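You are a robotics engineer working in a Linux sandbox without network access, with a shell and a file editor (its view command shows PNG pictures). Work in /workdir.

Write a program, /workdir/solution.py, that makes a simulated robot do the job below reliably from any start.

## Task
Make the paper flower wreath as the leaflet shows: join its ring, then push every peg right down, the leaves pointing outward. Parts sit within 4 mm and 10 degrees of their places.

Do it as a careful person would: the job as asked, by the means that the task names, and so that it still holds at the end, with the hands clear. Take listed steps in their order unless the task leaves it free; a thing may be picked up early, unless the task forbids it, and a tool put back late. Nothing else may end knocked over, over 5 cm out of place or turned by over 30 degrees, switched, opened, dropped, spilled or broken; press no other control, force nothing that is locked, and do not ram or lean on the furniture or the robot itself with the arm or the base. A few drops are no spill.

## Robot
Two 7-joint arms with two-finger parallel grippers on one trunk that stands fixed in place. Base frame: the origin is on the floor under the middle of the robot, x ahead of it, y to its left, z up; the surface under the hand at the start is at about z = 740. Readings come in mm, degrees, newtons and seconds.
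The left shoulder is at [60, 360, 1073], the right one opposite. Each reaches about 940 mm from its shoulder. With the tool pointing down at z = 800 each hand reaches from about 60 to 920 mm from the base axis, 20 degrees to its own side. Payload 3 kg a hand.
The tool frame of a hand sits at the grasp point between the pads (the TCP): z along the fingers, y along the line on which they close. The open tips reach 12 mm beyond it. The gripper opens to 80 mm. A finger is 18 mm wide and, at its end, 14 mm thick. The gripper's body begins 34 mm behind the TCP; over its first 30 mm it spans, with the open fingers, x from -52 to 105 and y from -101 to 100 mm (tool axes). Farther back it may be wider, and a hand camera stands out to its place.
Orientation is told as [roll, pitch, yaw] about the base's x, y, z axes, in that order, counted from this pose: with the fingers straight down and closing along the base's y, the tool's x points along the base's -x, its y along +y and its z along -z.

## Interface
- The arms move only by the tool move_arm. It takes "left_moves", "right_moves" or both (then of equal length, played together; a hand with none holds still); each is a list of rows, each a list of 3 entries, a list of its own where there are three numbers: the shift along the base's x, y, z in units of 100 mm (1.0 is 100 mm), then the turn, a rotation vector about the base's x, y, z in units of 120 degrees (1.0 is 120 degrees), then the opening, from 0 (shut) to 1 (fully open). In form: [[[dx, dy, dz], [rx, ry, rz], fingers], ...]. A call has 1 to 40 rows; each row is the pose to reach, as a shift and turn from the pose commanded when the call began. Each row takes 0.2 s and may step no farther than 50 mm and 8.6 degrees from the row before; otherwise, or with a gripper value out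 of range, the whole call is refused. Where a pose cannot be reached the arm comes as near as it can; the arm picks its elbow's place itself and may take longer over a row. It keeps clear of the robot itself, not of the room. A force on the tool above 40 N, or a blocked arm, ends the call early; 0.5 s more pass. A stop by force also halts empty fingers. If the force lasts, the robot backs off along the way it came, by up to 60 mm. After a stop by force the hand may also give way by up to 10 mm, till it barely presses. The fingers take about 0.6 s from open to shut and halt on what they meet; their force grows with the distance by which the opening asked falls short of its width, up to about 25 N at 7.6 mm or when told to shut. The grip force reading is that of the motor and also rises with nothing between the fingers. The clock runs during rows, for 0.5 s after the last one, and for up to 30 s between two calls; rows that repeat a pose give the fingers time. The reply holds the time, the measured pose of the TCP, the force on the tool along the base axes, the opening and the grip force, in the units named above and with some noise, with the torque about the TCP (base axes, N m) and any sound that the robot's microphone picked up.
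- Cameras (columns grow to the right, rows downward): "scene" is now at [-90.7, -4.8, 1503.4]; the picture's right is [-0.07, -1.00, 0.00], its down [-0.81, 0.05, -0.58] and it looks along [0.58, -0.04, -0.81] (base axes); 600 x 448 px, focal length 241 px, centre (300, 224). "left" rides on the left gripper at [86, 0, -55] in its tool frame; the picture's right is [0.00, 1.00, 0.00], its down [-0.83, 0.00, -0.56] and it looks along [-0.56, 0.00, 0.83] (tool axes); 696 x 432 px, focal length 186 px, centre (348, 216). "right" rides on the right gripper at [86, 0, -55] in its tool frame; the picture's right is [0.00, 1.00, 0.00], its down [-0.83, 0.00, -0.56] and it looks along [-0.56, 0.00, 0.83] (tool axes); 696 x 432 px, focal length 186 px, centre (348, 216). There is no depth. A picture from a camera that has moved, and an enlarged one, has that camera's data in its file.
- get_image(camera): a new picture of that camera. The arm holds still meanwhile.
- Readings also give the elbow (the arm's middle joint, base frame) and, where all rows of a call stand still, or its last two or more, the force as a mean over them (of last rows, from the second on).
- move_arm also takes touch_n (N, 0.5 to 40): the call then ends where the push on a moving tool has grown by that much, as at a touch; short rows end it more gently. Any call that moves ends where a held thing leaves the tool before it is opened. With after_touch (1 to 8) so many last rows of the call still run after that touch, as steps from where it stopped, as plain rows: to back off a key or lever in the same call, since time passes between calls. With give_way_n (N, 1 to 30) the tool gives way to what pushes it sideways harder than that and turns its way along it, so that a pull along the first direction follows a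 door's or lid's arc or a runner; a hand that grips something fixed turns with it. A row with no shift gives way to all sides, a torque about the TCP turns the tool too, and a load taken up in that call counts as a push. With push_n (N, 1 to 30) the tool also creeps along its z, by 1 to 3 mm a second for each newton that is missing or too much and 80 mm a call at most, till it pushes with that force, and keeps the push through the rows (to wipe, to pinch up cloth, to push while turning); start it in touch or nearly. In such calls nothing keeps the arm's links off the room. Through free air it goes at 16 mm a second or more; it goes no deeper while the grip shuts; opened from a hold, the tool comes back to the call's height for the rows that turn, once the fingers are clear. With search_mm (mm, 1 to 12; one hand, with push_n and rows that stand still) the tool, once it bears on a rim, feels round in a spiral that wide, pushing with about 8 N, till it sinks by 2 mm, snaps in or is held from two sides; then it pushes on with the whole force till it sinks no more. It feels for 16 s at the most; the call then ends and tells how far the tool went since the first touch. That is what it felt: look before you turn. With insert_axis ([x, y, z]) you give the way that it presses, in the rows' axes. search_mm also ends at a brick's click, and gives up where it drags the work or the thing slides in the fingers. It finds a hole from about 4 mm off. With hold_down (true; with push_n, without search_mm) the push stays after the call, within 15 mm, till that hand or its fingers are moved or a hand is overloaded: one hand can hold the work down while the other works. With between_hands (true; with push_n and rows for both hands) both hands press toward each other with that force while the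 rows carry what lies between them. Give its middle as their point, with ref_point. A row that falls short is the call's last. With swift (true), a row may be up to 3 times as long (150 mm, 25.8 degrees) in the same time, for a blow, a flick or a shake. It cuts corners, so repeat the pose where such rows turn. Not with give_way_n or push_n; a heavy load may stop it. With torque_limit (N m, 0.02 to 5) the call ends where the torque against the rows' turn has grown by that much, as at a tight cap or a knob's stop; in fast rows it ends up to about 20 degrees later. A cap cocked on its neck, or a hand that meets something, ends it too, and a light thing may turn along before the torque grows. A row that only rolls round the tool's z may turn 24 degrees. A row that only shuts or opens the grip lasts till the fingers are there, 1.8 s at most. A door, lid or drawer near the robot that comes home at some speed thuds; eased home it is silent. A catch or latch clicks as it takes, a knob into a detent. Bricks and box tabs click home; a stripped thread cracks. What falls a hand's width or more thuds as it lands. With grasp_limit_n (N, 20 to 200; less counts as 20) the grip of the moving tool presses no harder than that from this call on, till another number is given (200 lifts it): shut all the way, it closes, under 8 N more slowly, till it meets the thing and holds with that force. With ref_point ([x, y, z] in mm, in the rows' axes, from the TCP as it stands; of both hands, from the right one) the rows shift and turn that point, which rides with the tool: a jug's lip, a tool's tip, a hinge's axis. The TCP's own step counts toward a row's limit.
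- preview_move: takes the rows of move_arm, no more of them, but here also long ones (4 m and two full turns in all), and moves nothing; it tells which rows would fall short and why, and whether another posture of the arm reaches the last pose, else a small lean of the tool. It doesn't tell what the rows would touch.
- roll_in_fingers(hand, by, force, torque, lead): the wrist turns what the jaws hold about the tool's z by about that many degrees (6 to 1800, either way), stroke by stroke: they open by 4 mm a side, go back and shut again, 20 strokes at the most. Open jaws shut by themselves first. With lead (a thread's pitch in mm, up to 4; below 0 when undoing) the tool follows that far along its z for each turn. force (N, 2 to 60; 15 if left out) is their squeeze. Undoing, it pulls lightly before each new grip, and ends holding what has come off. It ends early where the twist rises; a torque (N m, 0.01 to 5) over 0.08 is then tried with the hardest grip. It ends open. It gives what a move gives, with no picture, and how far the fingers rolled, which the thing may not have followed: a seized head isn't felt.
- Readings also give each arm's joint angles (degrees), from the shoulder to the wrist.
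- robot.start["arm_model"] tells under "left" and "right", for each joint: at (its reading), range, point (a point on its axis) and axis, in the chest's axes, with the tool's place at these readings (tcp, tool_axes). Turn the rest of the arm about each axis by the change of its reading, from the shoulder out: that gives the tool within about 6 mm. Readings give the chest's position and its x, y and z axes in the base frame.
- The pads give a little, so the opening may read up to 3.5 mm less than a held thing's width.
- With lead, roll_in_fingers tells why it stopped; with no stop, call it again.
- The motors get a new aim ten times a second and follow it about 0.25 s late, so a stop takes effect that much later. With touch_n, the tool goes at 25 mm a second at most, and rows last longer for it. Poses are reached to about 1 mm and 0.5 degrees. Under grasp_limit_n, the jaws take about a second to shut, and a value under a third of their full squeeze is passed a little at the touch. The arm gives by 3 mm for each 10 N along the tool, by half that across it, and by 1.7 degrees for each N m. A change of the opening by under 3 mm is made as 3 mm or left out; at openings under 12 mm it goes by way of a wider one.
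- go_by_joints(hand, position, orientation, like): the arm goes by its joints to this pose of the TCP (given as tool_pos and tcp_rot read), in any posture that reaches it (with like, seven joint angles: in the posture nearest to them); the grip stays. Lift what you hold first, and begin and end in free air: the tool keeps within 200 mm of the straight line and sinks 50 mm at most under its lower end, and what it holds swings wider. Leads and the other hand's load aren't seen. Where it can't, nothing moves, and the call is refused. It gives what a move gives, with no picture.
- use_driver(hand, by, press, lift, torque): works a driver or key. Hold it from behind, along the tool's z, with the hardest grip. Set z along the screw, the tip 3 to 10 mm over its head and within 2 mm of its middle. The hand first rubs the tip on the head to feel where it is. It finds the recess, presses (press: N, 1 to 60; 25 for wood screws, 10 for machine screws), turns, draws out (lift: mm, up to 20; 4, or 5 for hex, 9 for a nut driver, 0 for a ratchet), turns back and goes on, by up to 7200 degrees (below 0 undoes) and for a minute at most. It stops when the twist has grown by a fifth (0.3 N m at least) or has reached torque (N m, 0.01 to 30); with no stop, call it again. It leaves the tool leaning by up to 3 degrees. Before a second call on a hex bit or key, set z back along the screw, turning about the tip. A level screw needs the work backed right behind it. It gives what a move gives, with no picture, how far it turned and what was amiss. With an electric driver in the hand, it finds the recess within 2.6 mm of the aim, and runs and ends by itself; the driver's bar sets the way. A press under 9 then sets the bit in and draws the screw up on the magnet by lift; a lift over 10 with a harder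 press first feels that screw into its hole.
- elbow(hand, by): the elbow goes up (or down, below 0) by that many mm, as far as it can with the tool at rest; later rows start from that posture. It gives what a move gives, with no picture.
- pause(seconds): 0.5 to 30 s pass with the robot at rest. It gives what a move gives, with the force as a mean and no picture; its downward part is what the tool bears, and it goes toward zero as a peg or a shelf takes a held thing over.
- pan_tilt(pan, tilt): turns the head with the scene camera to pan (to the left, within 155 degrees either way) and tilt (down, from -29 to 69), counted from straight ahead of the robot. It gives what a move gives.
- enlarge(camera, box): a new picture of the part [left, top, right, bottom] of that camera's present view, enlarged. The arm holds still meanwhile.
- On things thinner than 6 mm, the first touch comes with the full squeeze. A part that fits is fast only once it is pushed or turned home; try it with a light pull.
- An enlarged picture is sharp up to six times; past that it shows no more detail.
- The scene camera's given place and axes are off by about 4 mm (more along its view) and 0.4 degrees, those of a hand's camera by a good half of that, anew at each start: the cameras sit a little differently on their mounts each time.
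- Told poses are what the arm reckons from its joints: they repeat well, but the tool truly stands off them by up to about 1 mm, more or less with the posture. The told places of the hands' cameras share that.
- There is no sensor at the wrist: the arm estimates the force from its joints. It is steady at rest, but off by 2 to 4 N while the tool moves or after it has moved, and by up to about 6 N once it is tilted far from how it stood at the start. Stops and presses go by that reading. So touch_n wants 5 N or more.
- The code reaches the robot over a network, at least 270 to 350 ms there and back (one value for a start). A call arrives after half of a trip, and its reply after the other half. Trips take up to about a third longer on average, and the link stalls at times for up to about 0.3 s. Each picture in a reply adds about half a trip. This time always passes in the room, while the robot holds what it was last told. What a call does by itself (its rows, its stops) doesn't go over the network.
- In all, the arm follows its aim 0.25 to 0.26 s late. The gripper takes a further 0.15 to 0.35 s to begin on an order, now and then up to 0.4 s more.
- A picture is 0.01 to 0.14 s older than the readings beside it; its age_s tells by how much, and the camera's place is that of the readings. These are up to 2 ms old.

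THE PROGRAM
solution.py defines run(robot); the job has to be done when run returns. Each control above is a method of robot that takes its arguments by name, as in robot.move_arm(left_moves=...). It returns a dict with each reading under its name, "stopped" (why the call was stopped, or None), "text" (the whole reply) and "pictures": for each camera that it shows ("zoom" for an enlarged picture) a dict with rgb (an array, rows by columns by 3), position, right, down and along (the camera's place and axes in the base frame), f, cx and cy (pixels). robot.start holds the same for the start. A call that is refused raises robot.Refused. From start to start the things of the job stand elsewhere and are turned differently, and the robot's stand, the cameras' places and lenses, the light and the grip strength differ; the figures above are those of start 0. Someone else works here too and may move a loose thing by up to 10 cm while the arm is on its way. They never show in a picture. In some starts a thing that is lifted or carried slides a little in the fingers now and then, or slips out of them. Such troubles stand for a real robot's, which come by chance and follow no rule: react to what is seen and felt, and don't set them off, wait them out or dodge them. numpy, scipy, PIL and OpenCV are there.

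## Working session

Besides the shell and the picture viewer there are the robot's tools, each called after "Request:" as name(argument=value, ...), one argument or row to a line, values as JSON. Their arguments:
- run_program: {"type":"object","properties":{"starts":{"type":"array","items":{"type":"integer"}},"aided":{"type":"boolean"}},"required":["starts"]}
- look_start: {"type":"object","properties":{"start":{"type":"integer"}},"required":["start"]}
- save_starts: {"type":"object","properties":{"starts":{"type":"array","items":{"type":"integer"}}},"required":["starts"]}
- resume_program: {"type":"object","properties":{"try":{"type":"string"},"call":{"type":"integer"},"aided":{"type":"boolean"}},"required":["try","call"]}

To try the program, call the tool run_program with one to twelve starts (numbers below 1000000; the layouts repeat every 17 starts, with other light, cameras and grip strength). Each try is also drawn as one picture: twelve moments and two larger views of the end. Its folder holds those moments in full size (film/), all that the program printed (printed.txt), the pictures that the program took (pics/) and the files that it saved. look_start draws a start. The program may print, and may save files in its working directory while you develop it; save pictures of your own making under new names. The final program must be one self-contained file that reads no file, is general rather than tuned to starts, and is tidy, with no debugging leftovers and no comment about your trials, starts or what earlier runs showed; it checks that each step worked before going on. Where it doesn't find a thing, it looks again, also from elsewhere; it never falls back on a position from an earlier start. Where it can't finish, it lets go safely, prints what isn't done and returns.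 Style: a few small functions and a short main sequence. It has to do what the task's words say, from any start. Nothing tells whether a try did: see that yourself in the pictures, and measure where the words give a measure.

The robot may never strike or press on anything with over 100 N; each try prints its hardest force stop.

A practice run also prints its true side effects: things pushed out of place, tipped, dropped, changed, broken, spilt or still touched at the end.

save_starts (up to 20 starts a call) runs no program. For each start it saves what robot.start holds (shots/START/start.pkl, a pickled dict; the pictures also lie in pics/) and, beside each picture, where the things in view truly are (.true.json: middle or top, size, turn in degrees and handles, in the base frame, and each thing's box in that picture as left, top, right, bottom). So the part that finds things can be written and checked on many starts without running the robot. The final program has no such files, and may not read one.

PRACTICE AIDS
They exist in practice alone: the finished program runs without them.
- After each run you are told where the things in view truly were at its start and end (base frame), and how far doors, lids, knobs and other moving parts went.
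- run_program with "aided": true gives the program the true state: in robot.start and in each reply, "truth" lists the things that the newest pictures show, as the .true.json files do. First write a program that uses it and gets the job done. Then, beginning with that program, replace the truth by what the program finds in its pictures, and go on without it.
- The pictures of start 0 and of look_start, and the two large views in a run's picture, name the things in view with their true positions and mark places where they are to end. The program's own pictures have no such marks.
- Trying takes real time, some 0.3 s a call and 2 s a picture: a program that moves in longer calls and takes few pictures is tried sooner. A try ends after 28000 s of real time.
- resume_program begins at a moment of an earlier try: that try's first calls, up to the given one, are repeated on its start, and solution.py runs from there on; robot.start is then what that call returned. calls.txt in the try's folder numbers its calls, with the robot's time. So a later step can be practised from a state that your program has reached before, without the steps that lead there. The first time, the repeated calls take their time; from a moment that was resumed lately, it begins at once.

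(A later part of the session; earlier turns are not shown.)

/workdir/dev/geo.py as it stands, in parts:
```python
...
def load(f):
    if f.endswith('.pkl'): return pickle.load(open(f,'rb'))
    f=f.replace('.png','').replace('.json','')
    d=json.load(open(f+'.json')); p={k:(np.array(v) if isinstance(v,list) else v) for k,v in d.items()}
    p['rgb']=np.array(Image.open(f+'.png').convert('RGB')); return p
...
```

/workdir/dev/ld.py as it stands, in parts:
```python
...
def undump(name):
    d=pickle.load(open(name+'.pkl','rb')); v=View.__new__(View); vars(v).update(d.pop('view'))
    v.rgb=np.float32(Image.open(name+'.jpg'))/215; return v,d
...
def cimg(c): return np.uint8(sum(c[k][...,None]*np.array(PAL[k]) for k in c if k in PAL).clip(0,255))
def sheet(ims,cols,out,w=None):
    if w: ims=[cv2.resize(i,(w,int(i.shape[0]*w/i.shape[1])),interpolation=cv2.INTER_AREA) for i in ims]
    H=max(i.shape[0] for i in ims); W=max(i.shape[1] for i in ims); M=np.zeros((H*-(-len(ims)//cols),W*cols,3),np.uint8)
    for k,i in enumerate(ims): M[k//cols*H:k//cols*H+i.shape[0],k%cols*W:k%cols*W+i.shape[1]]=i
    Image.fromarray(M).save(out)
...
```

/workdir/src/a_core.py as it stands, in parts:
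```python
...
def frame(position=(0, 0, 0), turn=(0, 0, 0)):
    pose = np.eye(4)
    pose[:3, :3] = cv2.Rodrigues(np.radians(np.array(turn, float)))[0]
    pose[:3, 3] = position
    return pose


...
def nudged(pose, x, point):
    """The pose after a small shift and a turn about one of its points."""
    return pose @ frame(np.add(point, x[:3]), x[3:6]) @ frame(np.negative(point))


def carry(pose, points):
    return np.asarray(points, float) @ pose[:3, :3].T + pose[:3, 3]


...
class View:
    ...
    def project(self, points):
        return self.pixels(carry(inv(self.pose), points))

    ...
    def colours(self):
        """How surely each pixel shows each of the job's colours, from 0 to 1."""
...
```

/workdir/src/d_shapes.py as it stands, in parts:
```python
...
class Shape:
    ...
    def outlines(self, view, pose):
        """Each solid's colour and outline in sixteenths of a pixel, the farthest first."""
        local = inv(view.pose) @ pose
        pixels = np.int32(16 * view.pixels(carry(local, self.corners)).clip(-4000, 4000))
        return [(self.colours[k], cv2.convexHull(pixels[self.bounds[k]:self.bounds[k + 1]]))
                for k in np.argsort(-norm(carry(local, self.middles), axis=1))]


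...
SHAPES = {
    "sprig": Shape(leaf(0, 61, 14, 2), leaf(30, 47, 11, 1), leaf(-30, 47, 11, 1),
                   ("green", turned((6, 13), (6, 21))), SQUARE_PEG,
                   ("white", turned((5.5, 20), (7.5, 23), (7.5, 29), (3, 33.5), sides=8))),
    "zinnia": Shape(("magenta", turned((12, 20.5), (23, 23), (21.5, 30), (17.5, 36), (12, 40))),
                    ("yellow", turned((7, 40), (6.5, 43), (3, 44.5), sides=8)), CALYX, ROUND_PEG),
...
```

```bash
cd /workdir
cat >> dev/ld.py <<'E'
def loadnote(run,n):
    fs=sorted(_g.glob(f'/workdir/runs/{run}/n{int(n):03d}_*.pkl')); out=[undump(f[:-4]) for f in fs]; d=out[0][1]
    for key in ('known','leaflet'):
        if key in d: d[key]=[(SHAPES[n],p) for n,p in d[key]]
    return [v for v,_ in out],d
def overlay(v,shape,pose,half=None,cls=False,gain=1):
    im=cimg(v.colours()) if cls else np.uint8((v.rgb*215*gain).clip(0,255))
    im=np.ascontiguousarray(im)
    for c,o in shape.outlines(v,pose): cv2.polylines(im,[o],True,(0,255,255),1,cv2.LINE_AA,4)
    if half:
        u=v.project(carry(pose,shape.middle)); im=cv2.getRectSubPix(im,(2*half,2*half),tuple(map(float,u)))
    return im
E
cat > dev/show.py <<'E'
import sys; A=sys.argv[1:]
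exec(open('/workdir/dev/ld.py').read())
ims=[]; cls='-c' in A; A=[a for a in A if a!='-c']
for a in A:
    if 'start' in a: run=a; continue
    V,d=loadnote(run,a)
    for c in ((0,1) if cls else (0,)):
      for k,v in enumerate(V):
        if 'part' in d: im=overlay(v,SHAPES[d['kind']],d['part'],170,c,1.3)
        elif 'held' in d: im=overlay(v,SHAPES[d['kind']],frame((d['x'][6],0,0))@d['tools'][k]@nudged(d['held'],d['x'],(0,0,13)),150,c,1.8)
        else:
            im=np.uint8((v.rgb*300).clip(0,255))
            if 'hole' in d: cv2.drawMarker(im,tuple(map(int,v.project(d['hole']))),(255,0,0),0,15,1)
        ims.append(cv2.resize(im[::-1,::-1],(300,300*im.shape[0]//im.shape[1]),interpolation=cv2.INTER_AREA))
sheet(ims,6,'/tmp/m.png')
E
python3 dev/show.py -c 019_start0 4 19 37 40 019_start2 58; sed -n 275,283p runs/019_start2/spy.txt | cut -c1-200;  sed -n 7,17p runs/019_start2/spy.txt | grep -v enlarge| cut -c1-200
```

```text
275 move_arm 436.6 ('r', 4, [540.6, 156.5, 849.9], [0.2, -0.1, 60.3], [-0.2, 0.7, -1.4], 70.4, [65, 45, -22, 88, 20, 50, -24]) 
276 move_arm 437.6 ('r', 1, [541.8, 154.9, 845.1], [-0.4, -0.2, 59.7], [0.5, -0.5, -0.9], 70.4, [65, 46, -22, 88, 20, 50, -24]) 
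277 enlarge None 
278 move_arm 440.5 ('r', 4, [648.0, 163.0, 850.3], [0.0, 0.2, 59.8], [-0.5, -0.6, -1.9], 70.4, [53, 64, -21, 53, 21, 66, -26]) 
279 move_arm 442.4 ('r', 1, [649.1, 162.4, 845.3], [0.0, 0.2, 60.3], [0.2, 1.1, -2.7], 70.4, [52, 65, -21, 53, 21, 66, -26]) 
280 enlarge None 
281 move_arm 448.3 ('r', 18, [432.2, -204.6, 1113.1], [0.1, -0.4, 17.0], [-0.1, 2.0, -1.6], 70.4, [59, -33, -32, 140, -18, 70, 21]) the right forearm leant on something, up to 50 N | hardest press of 
282 enlarge None 
283 enlarge None 
7 move_arm 10.2 ('l', 11, [545.0, 148.1, 857.1], [0.1, -0.3, 79.7], [0.7, -1.8, -0.1], 80.1, [-12, 21, 34, 131, -22, 34, 119]) 
9 move_arm 13.6 ('l', 10, [520.3, 119.6, 876.9], [0.1, 0.1, -0.1], [0.4, 0.4, 0.6], 80.1, [-22, 20, 48, 133, -26, 36, 46]) 
11 move_arm 16.4 ('l', 7, [539.6, 118.9, 896.9], [0.0, 20.0, -44.8], [-0.5, 0.1, 0.5], 80.1, [-18, 33, 51, 112, -31, 71, 5]) 
13 move_arm 19.1 ('l', 7, [539.5, 88.7, 857.8], [-0.2, 0.2, -90.0], [1.1, 0.6, 0.8], 80.1, [-28, 37, 58, 124, -46, 45, -30]) 
15 move_arm 23.3 ('l', 13, [401.2, 349.7, 1219.3], [-0.1, -0.3, 0.1], [-0.7, 0.1, -0.4], 80.1, [-126, 51, 147, 132, -26, 94, 30]) 
16 move_arm 24.6 ('l', 1, [401.2, 349.8, 1219.6], [0.0, -0.2, 0.0], [-0.5, -0.1, 0.3], 80.1, [-126, 51, 147, 132, -26, 94, 30]) 
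17 go_by_joints 30.8 ('l', 0, [401.3, 349.7, 1219.3], [-0.1, 0.0, 0.1], [-1.2, -0.2, 0.5], 80.1, [4, -39, -2, 133, -1, 86, 3]) 
```

View /tmp/m.png

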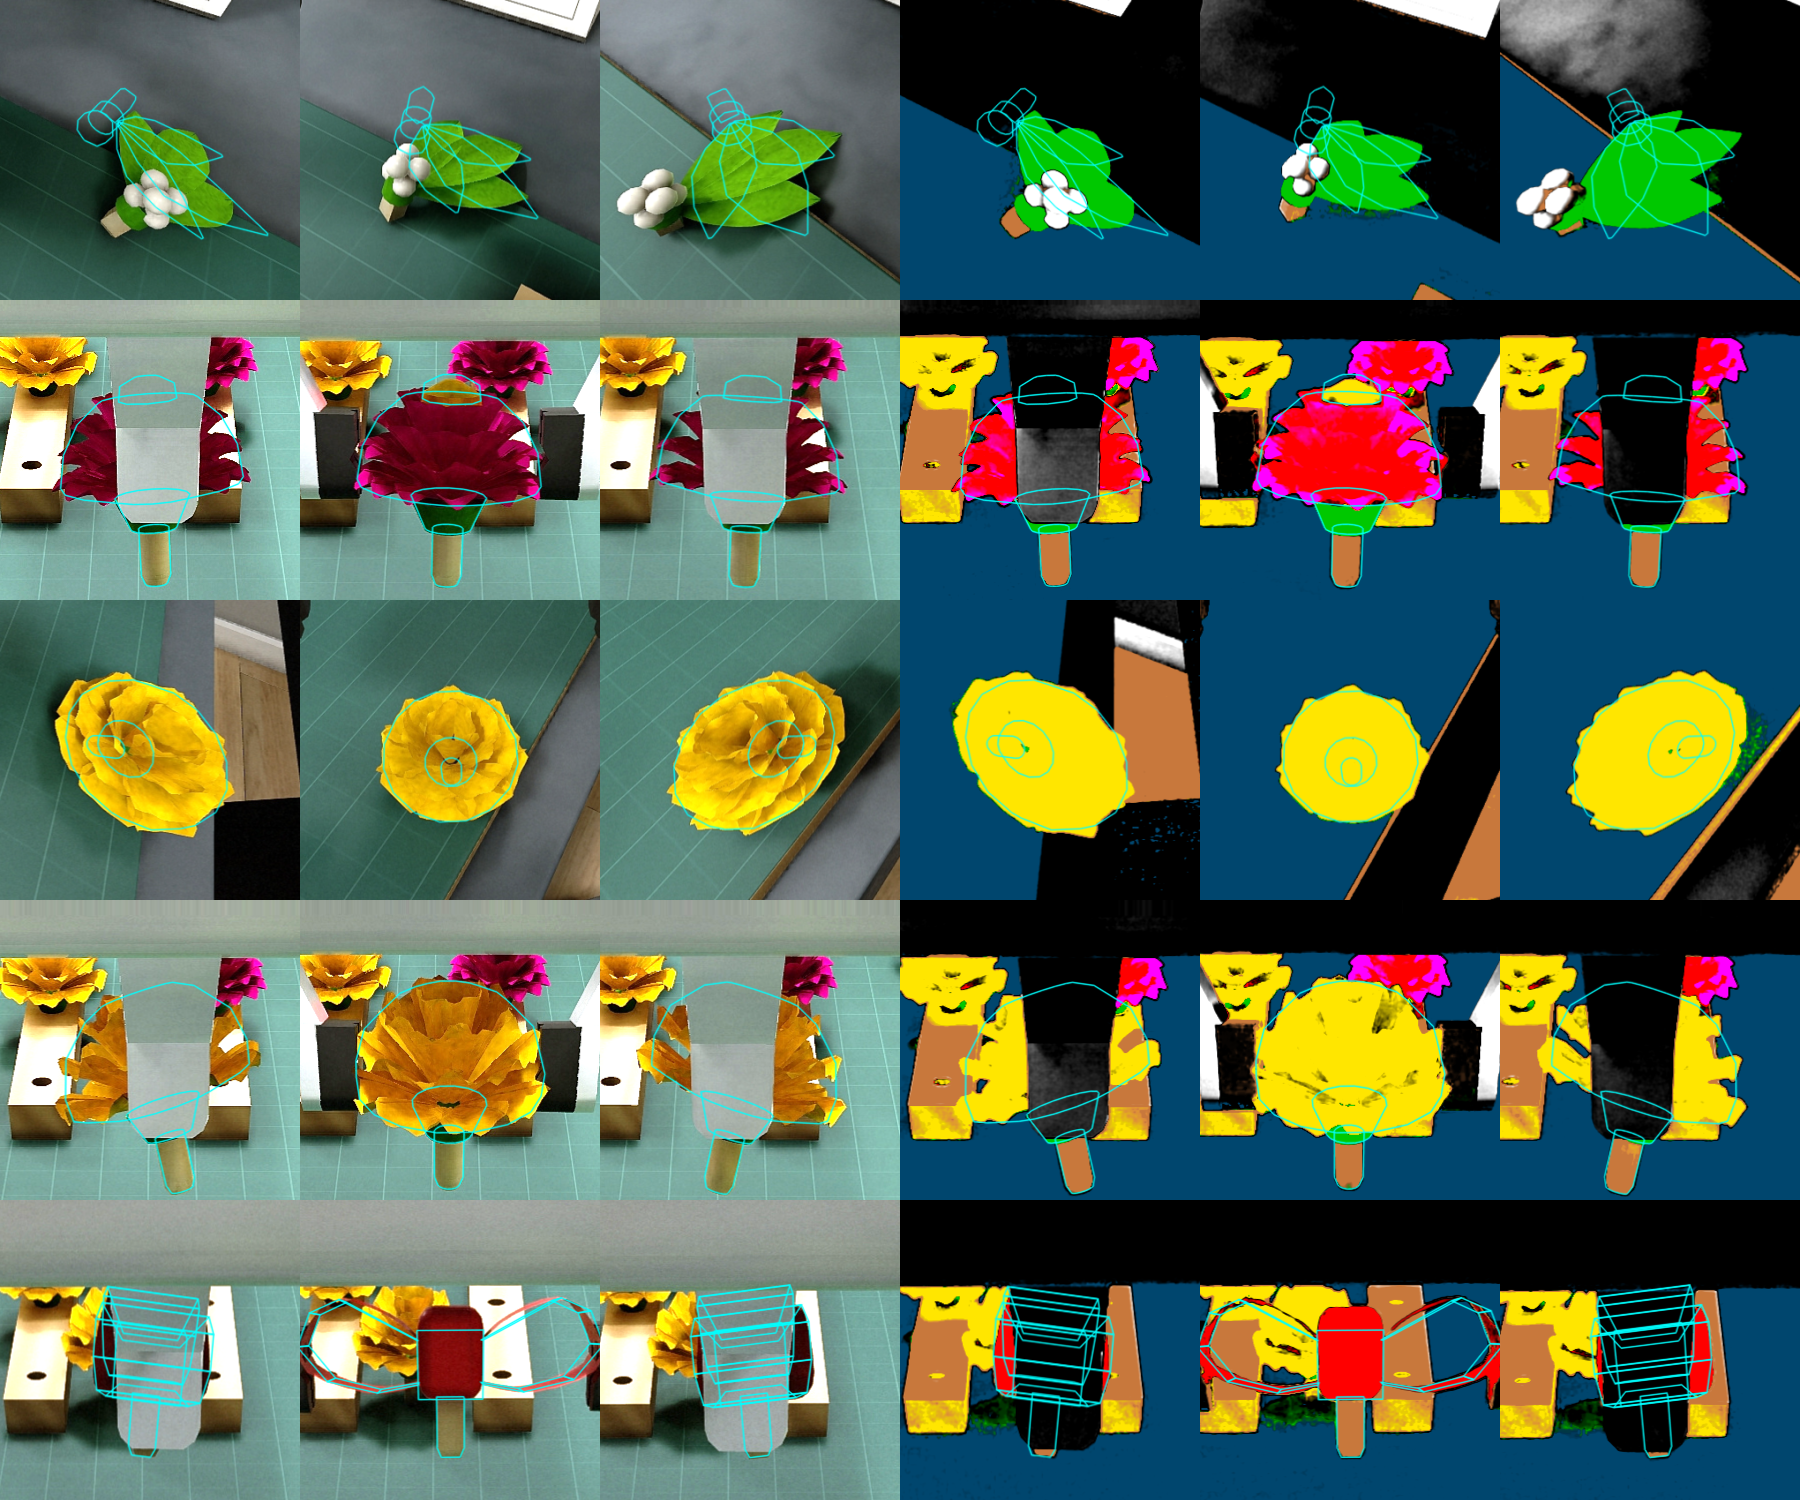

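```bash
cd /workdir && cat > /tmp/e.py <<'E'
exec(open('dev/ld.py').read())
import re,ast
st=pickle.load(open('shots/0/start.pkl','rb')); M=st['arm_model']
print(M['right'] if len(str(M['right']))<1500 else str(M['right'])[:1500])
E
python3 /tmp/e.py; grep -n -i "gripper_force" runs/005_start0/printed.txt | head -3; head -20 runs/005_start0/printed.txt | cut -c1-200
```

```text
{'at': [31.42, -15.36, 9.12, 134.87, 2.77, 60.33, 38.83], 'range': [[-164.0, 164.0], [-99.0, 99.0], [-164.0, 164.0], [6.0, 174.0], [-164.0, 164.0], [-33.0, 179.0], [-209.0, 119.0]], 'point': [[60.0, -360.0, 0.0], [60.0, -360.0, 0.0], [-11.4, -403.6, 304.7], [48.8, -351.5, 326.3], [337.9, -113.5, 207.8], [337.9, -113.5, 207.8], [406.4, -58.3, 100.8]], 'axis': [[0.0, 0.0, 1.0], [-0.5214, 0.8533, 0.0], [-0.226, -0.1381, 0.9643], [-0.6452, 0.7628, -0.042], [0.6767, 0.5451, -0.495], [-0.6273, 0.7788, 0.0], [0.0, 0.0, -1.0]], 'slides': [False, False, False, False, False, False, False], 'tcp': [406.4, -58.3, 0.8], 'tool_axes': [[-1.0, -0.0003, 0.0], [-0.0003, 1.0, 0.0], [0.0, 0.0, -1.0]]}
right t 3.3 [ 450 -200 1000] -> [449.7, -199.8, 1000.0] [-0.1, -0.1, 90.1] F [-2.4, -0.1, 0.0] gap 79.9 0.0 None
right t 5.7 [ 450  -70 1000] -> [450.2, -70.3, 999.5] [0.0, -55.9, 90.2] F [-2.5, -0.6, -1.6] gap 79.9 0.1 None
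left t 7.9 [ 450  160 1000] -> [449.9, 159.8, 999.9] [0.0, -0.1, -0.1] F [2.4, -0.1, -0.7] gap 24.1 0.1 None
left t 12.5 [ 450  160 1000] -> [450.0, 160.0, 1000.1] [0.0, 0.2, 90.1] F [0.2, 2.0, -1.6] gap 24.1 0.2 None
right t 15.8 [ 450  -20 1000] -> [449.7, -19.8, 1000.1] [0.0, -55.9, 90.2] F [-2.6, -0.1, 0.2] gap 79.9 0.0 None
left t 19.2 [325 184 860] -> [324.6, 184.4, 860.0] [0.0, -0.1, 0.2] F [0.9, 0.4, -1.5] gap 67.7 0.1 None
left t 21.4 [325 184 784] -> [325.5, 183.7, 783.4] [0.0, -0.1, 0.3] F [0.4, -0.2, -0.2] gap 67.7 0.0 None
left t 23.9 [325 184 784] -> [325.4, 183.7, 784.5] [0.0, -0.1, 0.3] F [0.1, 0.2, -1.8] gap 46.2 18.7 None
left t 25.2 [325 184 784] -> [324.7, 183.7, 784.8] [0.0, -0.1, 0.3] F [1.3, 0.2, -1.0] gap 46.2 19.4 None
left t 27.9 [325 184 860] -> [324.5, 184.5, 859.0] [0.0, -0.1, 0.3] F [1.4, 1.6, -1.0] gap 46.2 18.1 None
left t 29.9 [ 450  120 1000] -> [450.7, 119.8, 1001.0] [0.1, 0.0, -0.2] F [0.1, 0.6, -4.0] gap 46.2 18.9 None
left t 31.4 [ 450  120 1000] -> [449.9, 120.3, 999.2] [0.1, 0.0, -0.2] F [-0.5, -0.2, -2.8] gap 46.2 19.2 None
left t 36.1 [ 450  120 1000] -> [449.6, 119.8, 1000.1] [-0.2, -0.1, 90.0] F [2.6, -0.3, -1.0] gap 46.2 19.6 None
left t 42.1 [ 450  120 1000] -> [450.1, 120.2, 1000.1] [0.1, 0.1, 0.3] F [0.3, -0.3, -2.7] gap 46.2 18.8 None
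left t 44.1 [325 184 860] -> [325.2, 184.0, 860.2] [0.0, 0.2, -0.1] F [-0.5, 1.1, 0.0] gap 46.2 19.4 None
left t 48.6 [325 184 784] -> [325.0, 183.8, 784.5] [0.0, 0.1, -0.1] F [0.4, -0.2, -0.8] gap 45.9 19.1 stopped in row 9 (left hand): the force on the tool changed by as much as was asked; the commanded
left t 50.3 [325 184 784] -> [325.1, 183.8, 784.5] [0.0, 0.1, -0.1] F [0.6, -0.2, -0.8] gap 68.1 0.0 None
left t 51.8 [325 184 860] -> [325.2, 184.1, 859.3] [0.0, 0.1, -0.1] F [2.8, 0.9, -0.9] gap 68.1 0.1 None
left t 53.2 [403 184 860] -> [403.4, 184.4, 859.8] [0.0, 0.2, -0.2] F [0.7, 1.6, -0.8] gap 68.1 0.1 None
left t 55.4 [403 184 784] -> [402.5, 183.6, 784.3] [0.0, 0.1, -0.1] F [-0.5, 2.5, 0.6] gap 68.1 0.1 None
```

```bash
cd /workdir; wc -l src/*; cat mk.sh; cat src/a_core.py
```

```text
  299 src/a_core.py
  128 src/b_arcs.py
  108 src/c_ring.py
  152 src/d_shapes.py
   90 src/e_bench.py
    1 src/exp0.py
   23 src/exp1.py
   24 src/exp2.py
   15 src/exp3.py
   99 src/f_plan.py
  161 src/g_pegs.py
  151 src/h_main.py
   33 src/z_dbg.py
 1284 total
#!/bin/bash
# usage: ./mk.sh [exp file]
cd /workdir; cat src/[a-y]_*.py > solution.py; if [ -n "$1" ]; then cat src/z_dbg.py src/$1.py >> solution.py; fi
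python3 -c "import solution" && wc -l solution.py
"""Makes the paper flower wreath: joins the ring, then sets sprigs, zinnias, marigolds and bow.

Lengths are in mm, angles in degrees, and poses are 4 x 4 matrices in the base frame.
"""
import copy
import itertools

import cv2
import numpy as np
from numpy.linalg import inv, norm
from scipy.ndimage import gaussian_filter, gaussian_filter1d, map_coordinates
from scipy.optimize import least_squares
from scipy.spatial import cKDTree
from scipy.spatial.transform import Rotation

HANDS = ("left", "right")
SIDE = {"left": 1, "right": -1}
TABLE_Z = 740.0
ARC_Z = 767.0
CLEAR_Z = 850.0
ARC_THICKNESS = 18.0
RANDOM = np.random.default_rng(0)


class Setback(Exception):
    """A step did not work; it can be tried again after a new look."""


# ------------------------------------------------------------------ geometry

def frame(position=(0, 0, 0), turn=(0, 0, 0)):
    pose = np.eye(4)
    pose[:3, :3] = cv2.Rodrigues(np.radians(np.array(turn, float)))[0]
    pose[:3, 3] = position
    return pose


def spin(angle):
    return frame(turn=(0, 0, angle))


def lift(height):
    return frame((0, 0, height))


def nudged(pose, x, point):
    """The pose after a small shift and a turn about one of its points."""
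    return pose @ frame(np.add(point, x[:3]), x[3:6]) @ frame(np.negative(point))


def carry(pose, points):
    return np.asarray(points, float) @ pose[:3, :3].T + pose[:3, 3]


def turn_of(pose):
    return Rotation.from_matrix(pose[:3, :3]).as_rotvec(degrees=True)


def is_near(pose, other, distance, angle):
    off = inv(other) @ pose
    return norm(off[:3, 3]) < distance and norm(turn_of(off)) < angle


def heading(vector):
    return np.degrees(np.arctan2(vector[1], vector[0]))


def polar(radius, angle):
    return radius * np.array([np.cos(np.radians(angle)), np.sin(np.radians(angle))])


def wrap(angle):
    return (angle + 180) % 360 - 180


def at_height(points, z):
    points = np.asarray(points, float)
    return np.concatenate([points, np.full(points.shape[:-1] + (1,), z)], -1)


DOWN = frame(turn=(0, 180, 0))


def tool_pose(position, twist=0, lean=(0, 0)):
    """The fingers point down, twisted about the vertical and then leant by a level turn."""
    return frame(position, (*lean, 0)) @ spin(twist) @ DOWN


def tool_coordinates(hand, pose):
    """Position, twist and lean of a tool pose, the twist within the wrist's range."""
    up = -pose[:3, 2]
    lean = polar(np.degrees(np.arccos(np.clip(up[2], -1, 1))), heading(up) + 90)
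    twist = heading((frame(turn=(*-lean, 0)) @ pose @ DOWN)[:, 0])
    middle = middle_twist(hand, pose)
    return np.r_[pose[:3, 3], middle + wrap(twist - middle), lean]


def shoulder(hand):
    return np.array([60, 360 * SIDE[hand], 1073.0])


def middle_twist(hand, pose):
    return heading(carry(pose, (0, 0, -207)) - shoulder(hand)) - 45 * SIDE[hand]


# ------------------------------------------------------------------ pictures

class View:
    """A white-balanced picture with its camera's pose (axes: right, down, along)."""

    def __init__(self, picture, error=np.eye(4), white=255.0):
        self.rgb = picture["rgb"].astype(np.float32) / np.float32(white)
        self.told = np.eye(4)
        self.told[:3] = np.transpose([picture[k] for k in ("right", "down", "along", "position")])
        self.pose = self.told @ error
        self.focal = picture["f"]
        self.centre = np.array([picture["cx"], picture["cy"]]) - 0.5

    def shrunk(self, factor):
        small = copy.copy(self)
        small.rgb = cv2.resize(self.rgb, None, fx=1 / factor, fy=1 / factor, interpolation=cv2.INTER_AREA)
        small.focal, small.centre = self.focal / factor, (self.centre + 0.5) / factor - 0.5
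        return small

    def pixels(self, local):
        return self.centre + self.focal * local[..., :2] / np.maximum(local[..., 2:], 1)

    def project(self, points):
        return self.pixels(carry(inv(self.pose), points))

    def rays(self, pixels):
        return at_height((np.asarray(pixels) - self.centre) / self.focal, 1) @ self.pose[:3, :3].T

    def cast(self, pixels, z):
        rays, eye = self.rays(pixels), self.pose[:3, 3]
        return eye + rays * (z - eye[2]) / np.minimum(rays[..., 2:], -1e-3)

    def plan(self, image, grid):
        """The image as it lies on a grid of points."""
        return cv2.remap(image, self.project(grid).astype(np.float32), None, cv2.INTER_LINEAR)

    def colours(self):
        """How surely each pixel shows each of the job's colours, from 0 to 1."""
        def within(x, low, high, soft):
            return np.clip(np.minimum(x - low, high - x) / soft + 0.5, 0, 1)

        hue, pure, light = cv2.split(cv2.cvtColor(cv2.GaussianBlur(self.rgb, (0, 0), 0.8), cv2.COLOR_RGB2HSV))
        lit = within(light * pure, 0.035, 9, 0.03)
        return {"green": within(hue, 68, 132, 10) * within(pure, 0.42, 9, 0.15) * lit,
                "yellow": within(hue, 24, 64, 8) * within(pure, 0.66, 9, 0.12) * lit,
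                "wood": within(hue, 18, 66, 10) * within(pure, 0.2, 0.66, 0.1) * lit,
                "magenta": within(hue, 285, 344, 8) * within(pure, 0.5, 9, 0.2) * lit,
                "red": within(wrap(hue), -16, 16, 8) * within(pure, 0.45, 9, 0.2) * lit,
                "mat": within(hue, 135, 200, 10) * within(pure, 0.2, 9, 0.1),
                "white": within(pure, -1, 0.2, 0.1) * within(light, 0.55, 9, 0.2)}

    def greenness(self):
        return cv2.GaussianBlur(self.rgb @ np.float32([0.5, 1, -1]), (0, 0), 1)


def plan_grid(centre, half, step):
    offsets = [np.arange(-h, h + 1e-6, step) for h in np.broadcast_to(half, 2)]
    return at_height(np.stack(np.meshgrid(*offsets, indexing="ij"), -1) + centre[:2], centre[2])


def white_of(picture):
    pixels = picture["rgb"].reshape(-1, 3)
    darkest = pixels.min(1)
    return np.median(pixels[darkest >= np.percentile(darkest, 97)], 0)


# ------------------------------------------------------------------ the robot

class Rig:
    """The robot's controls in terms of poses."""

    def __init__(self, robot):
        self.robot, self.state = robot, robot.start
        self.opening = {hand: 80.0 for hand in HANDS}
        self.load = {hand: None for hand in HANDS}
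        self.safe_x, self.setbacks = np.inf, 0
        self.lens = dict(robot.start["pictures"])
        self.mount = {hand: inv(self.pose(hand)) @ View(self.lens[hand]).told for hand in HANDS}
        self.error = {camera: np.eye(4) for camera in self.lens}
        self.white = {camera: white_of(picture) for camera, picture in self.lens.items()}

    def pose(self, hand):
        turn = Rotation.from_euler("xyz", self.state[hand + "_tcp_rot"], degrees=True)
        return frame(self.state[hand + "_tool_pos"], turn.as_rotvec(degrees=True)) @ DOWN

    def gap(self, hand):
        return self.state[hand + "_finger_gap"]

    def rows(self, hand, poses):
        now = self.pose(hand)
        return [[list((pose - now)[:3, 3] / 100), list(turn_of(pose @ inv(now)) / 120),
                 self.opening[hand] / 80] for pose in poses]

    def path(self, hand, goals, step, turn=8):
        corners = [tool_coordinates(hand, pose) for pose in (self.pose(hand), *goals)]
        for a, b in zip(corners, corners[1:]):
            if len(goals) > 1 and norm(b - a) < 1e-6:
                continue
            count = int(max(norm((b - a)[:3]) / step, norm((b - a)[3:]) / turn)) + 1
            for c in np.linspace(a, b, count + 1)[1:]:
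                yield tool_pose(c[:3], c[3], c[4:])

    def move(self, hand, *goals, step=40, opening=None, **options):
        """Goes through the goals in straight lines; tells whether it came through unstopped."""
        if opening is not None:
            self.opening[hand] = opening
        poses = list(self.path(hand, goals, step)) or [goals[-1]]
        for first in range(0, len(poses), 20):
            rows = self.rows(hand, poses[first:first + 20])
            self.state = self.robot.move_arm(**{hand + "_moves": rows}, **options)
            if self.state["stopped"]:
                return False
        return True

    def unwind(self, hand):
        """Brings a wound-up shoulder back to its plain posture, well above the table."""
        joints = np.array(self.state[hand + "_joint angles"])
        if abs(joints[2]) < 90:
            return
        here = self.pose(hand)
        self.move(hand, lift(max(0, 960 - here[2, 3])) @ here)
        like = [heading(here[:3, 3] - shoulder(hand)), 10, 0, joints[3], 0, *joints[5:]]
        try:
            self.state = self.robot.go_by_joints(hand=hand, position=self.state[hand + "_tool_pos"],
                                                 orientation=self.state[hand + "_tcp_rot"], like=like)
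        except self.robot.Refused:
            pass
        self.move(hand, here)

    def route(self, hand, goal):
        """The corners of the way to above the goal: up, and across on the near side of the leaflet."""
        ends = [lift(max(0, CLEAR_Z - pose[2, 3])) @ pose for pose in (self.pose(hand), goal)]
        if is_near(*ends, 200, 20):
            return ends
        return ends[0], *(frame((min(0, self.safe_x - pose[0, 3]), 0, 0)) @ pose for pose in ends), ends[1]

    def can_reach(self, hand, goal):
        poses = list(self.path(hand, (*self.route(hand, goal), goal), 200, 30))
        reply = self.robot.preview_move(**{hand + "_moves": self.rows(hand, poses)})
        note("preview", reply["text"][:300]) if "every row is in reach" not in reply["text"] else None
        return "every row is in reach" in reply["text"]

    def travel(self, hand, goal, opening=None):
        """Up, across and down to the goal."""
        through = self.move(hand, *self.route(hand, goal), opening=opening)
        self.unwind(hand)
        if through and not is_near(self.pose(hand), goal, 1.5, 1):
            through = self.move(hand, goal, step=20)
        if not (through and is_near(self.pose(hand), goal, 4, 3)):
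            raise Setback(f"the {hand} hand did not get to {goal[:3, 3].round()}")

    def park(self, *hands):
        """Takes hands up and aside, out of the head's view."""
        for hand in hands:
            rest = tool_pose((400, 350 * SIDE[hand], 1220))
            if not is_near(self.pose(hand), rest, 10, 10):
                self.move(hand, *self.route(hand, rest), step=48)
                self.unwind(hand)

    def stay(self, hand, opening=None, count=1, **options):
        if opening is not None:
            self.opening[hand] = opening
        rows = [[[0, 0, 0], [0, 0, 0], self.opening[hand] / 80]] * count
        self.state = self.robot.move_arm(**{hand + "_moves": rows}, **options)

    def settle(self, hand, goal, point, within):
        """Nudges the tool till a point that it carries stands where the goal puts it."""
        self.move(hand, goal)
        for _ in range(8):
            now = self.pose(hand)
            miss = carry(goal, point) - carry(now, point)
            if norm(miss[:2]) < within and abs(miss[2]) < 0.8:
                break
            self.move(hand, frame(0.6 * miss) @ now)

    def look(self, camera, point=None, radius=None, balance=False):
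        """A picture; with a point, enlarged to that radius round it."""
        if point is None:
            self.lens[camera] = self.robot.get_image(camera=camera)["pictures"][camera]
            return View(self.lens[camera], self.error[camera], self.white[camera])
        whole = View(self.lens[camera], self.error[camera])
        if camera in HANDS:
            whole.pose = self.pose(camera) @ self.mount[camera] @ self.error[camera]
        size = np.array(whole.rgb.shape[1::-1])
        depth = carry(inv(whole.pose), point)[2]
        half = size * np.clip(whole.focal * radius / depth / size[1], 1 / 12, 1 / 2)
        middle = np.clip(whole.project(point), half, size - half)
        box = [int(v) for v in (*(middle - half), *(middle + half))]
        picture = self.robot.enlarge(camera=camera, box=box)["pictures"]["zoom"]
        if balance:
            self.white[camera] = white_of(picture)
        return View(picture, self.error[camera], self.white[camera])
```

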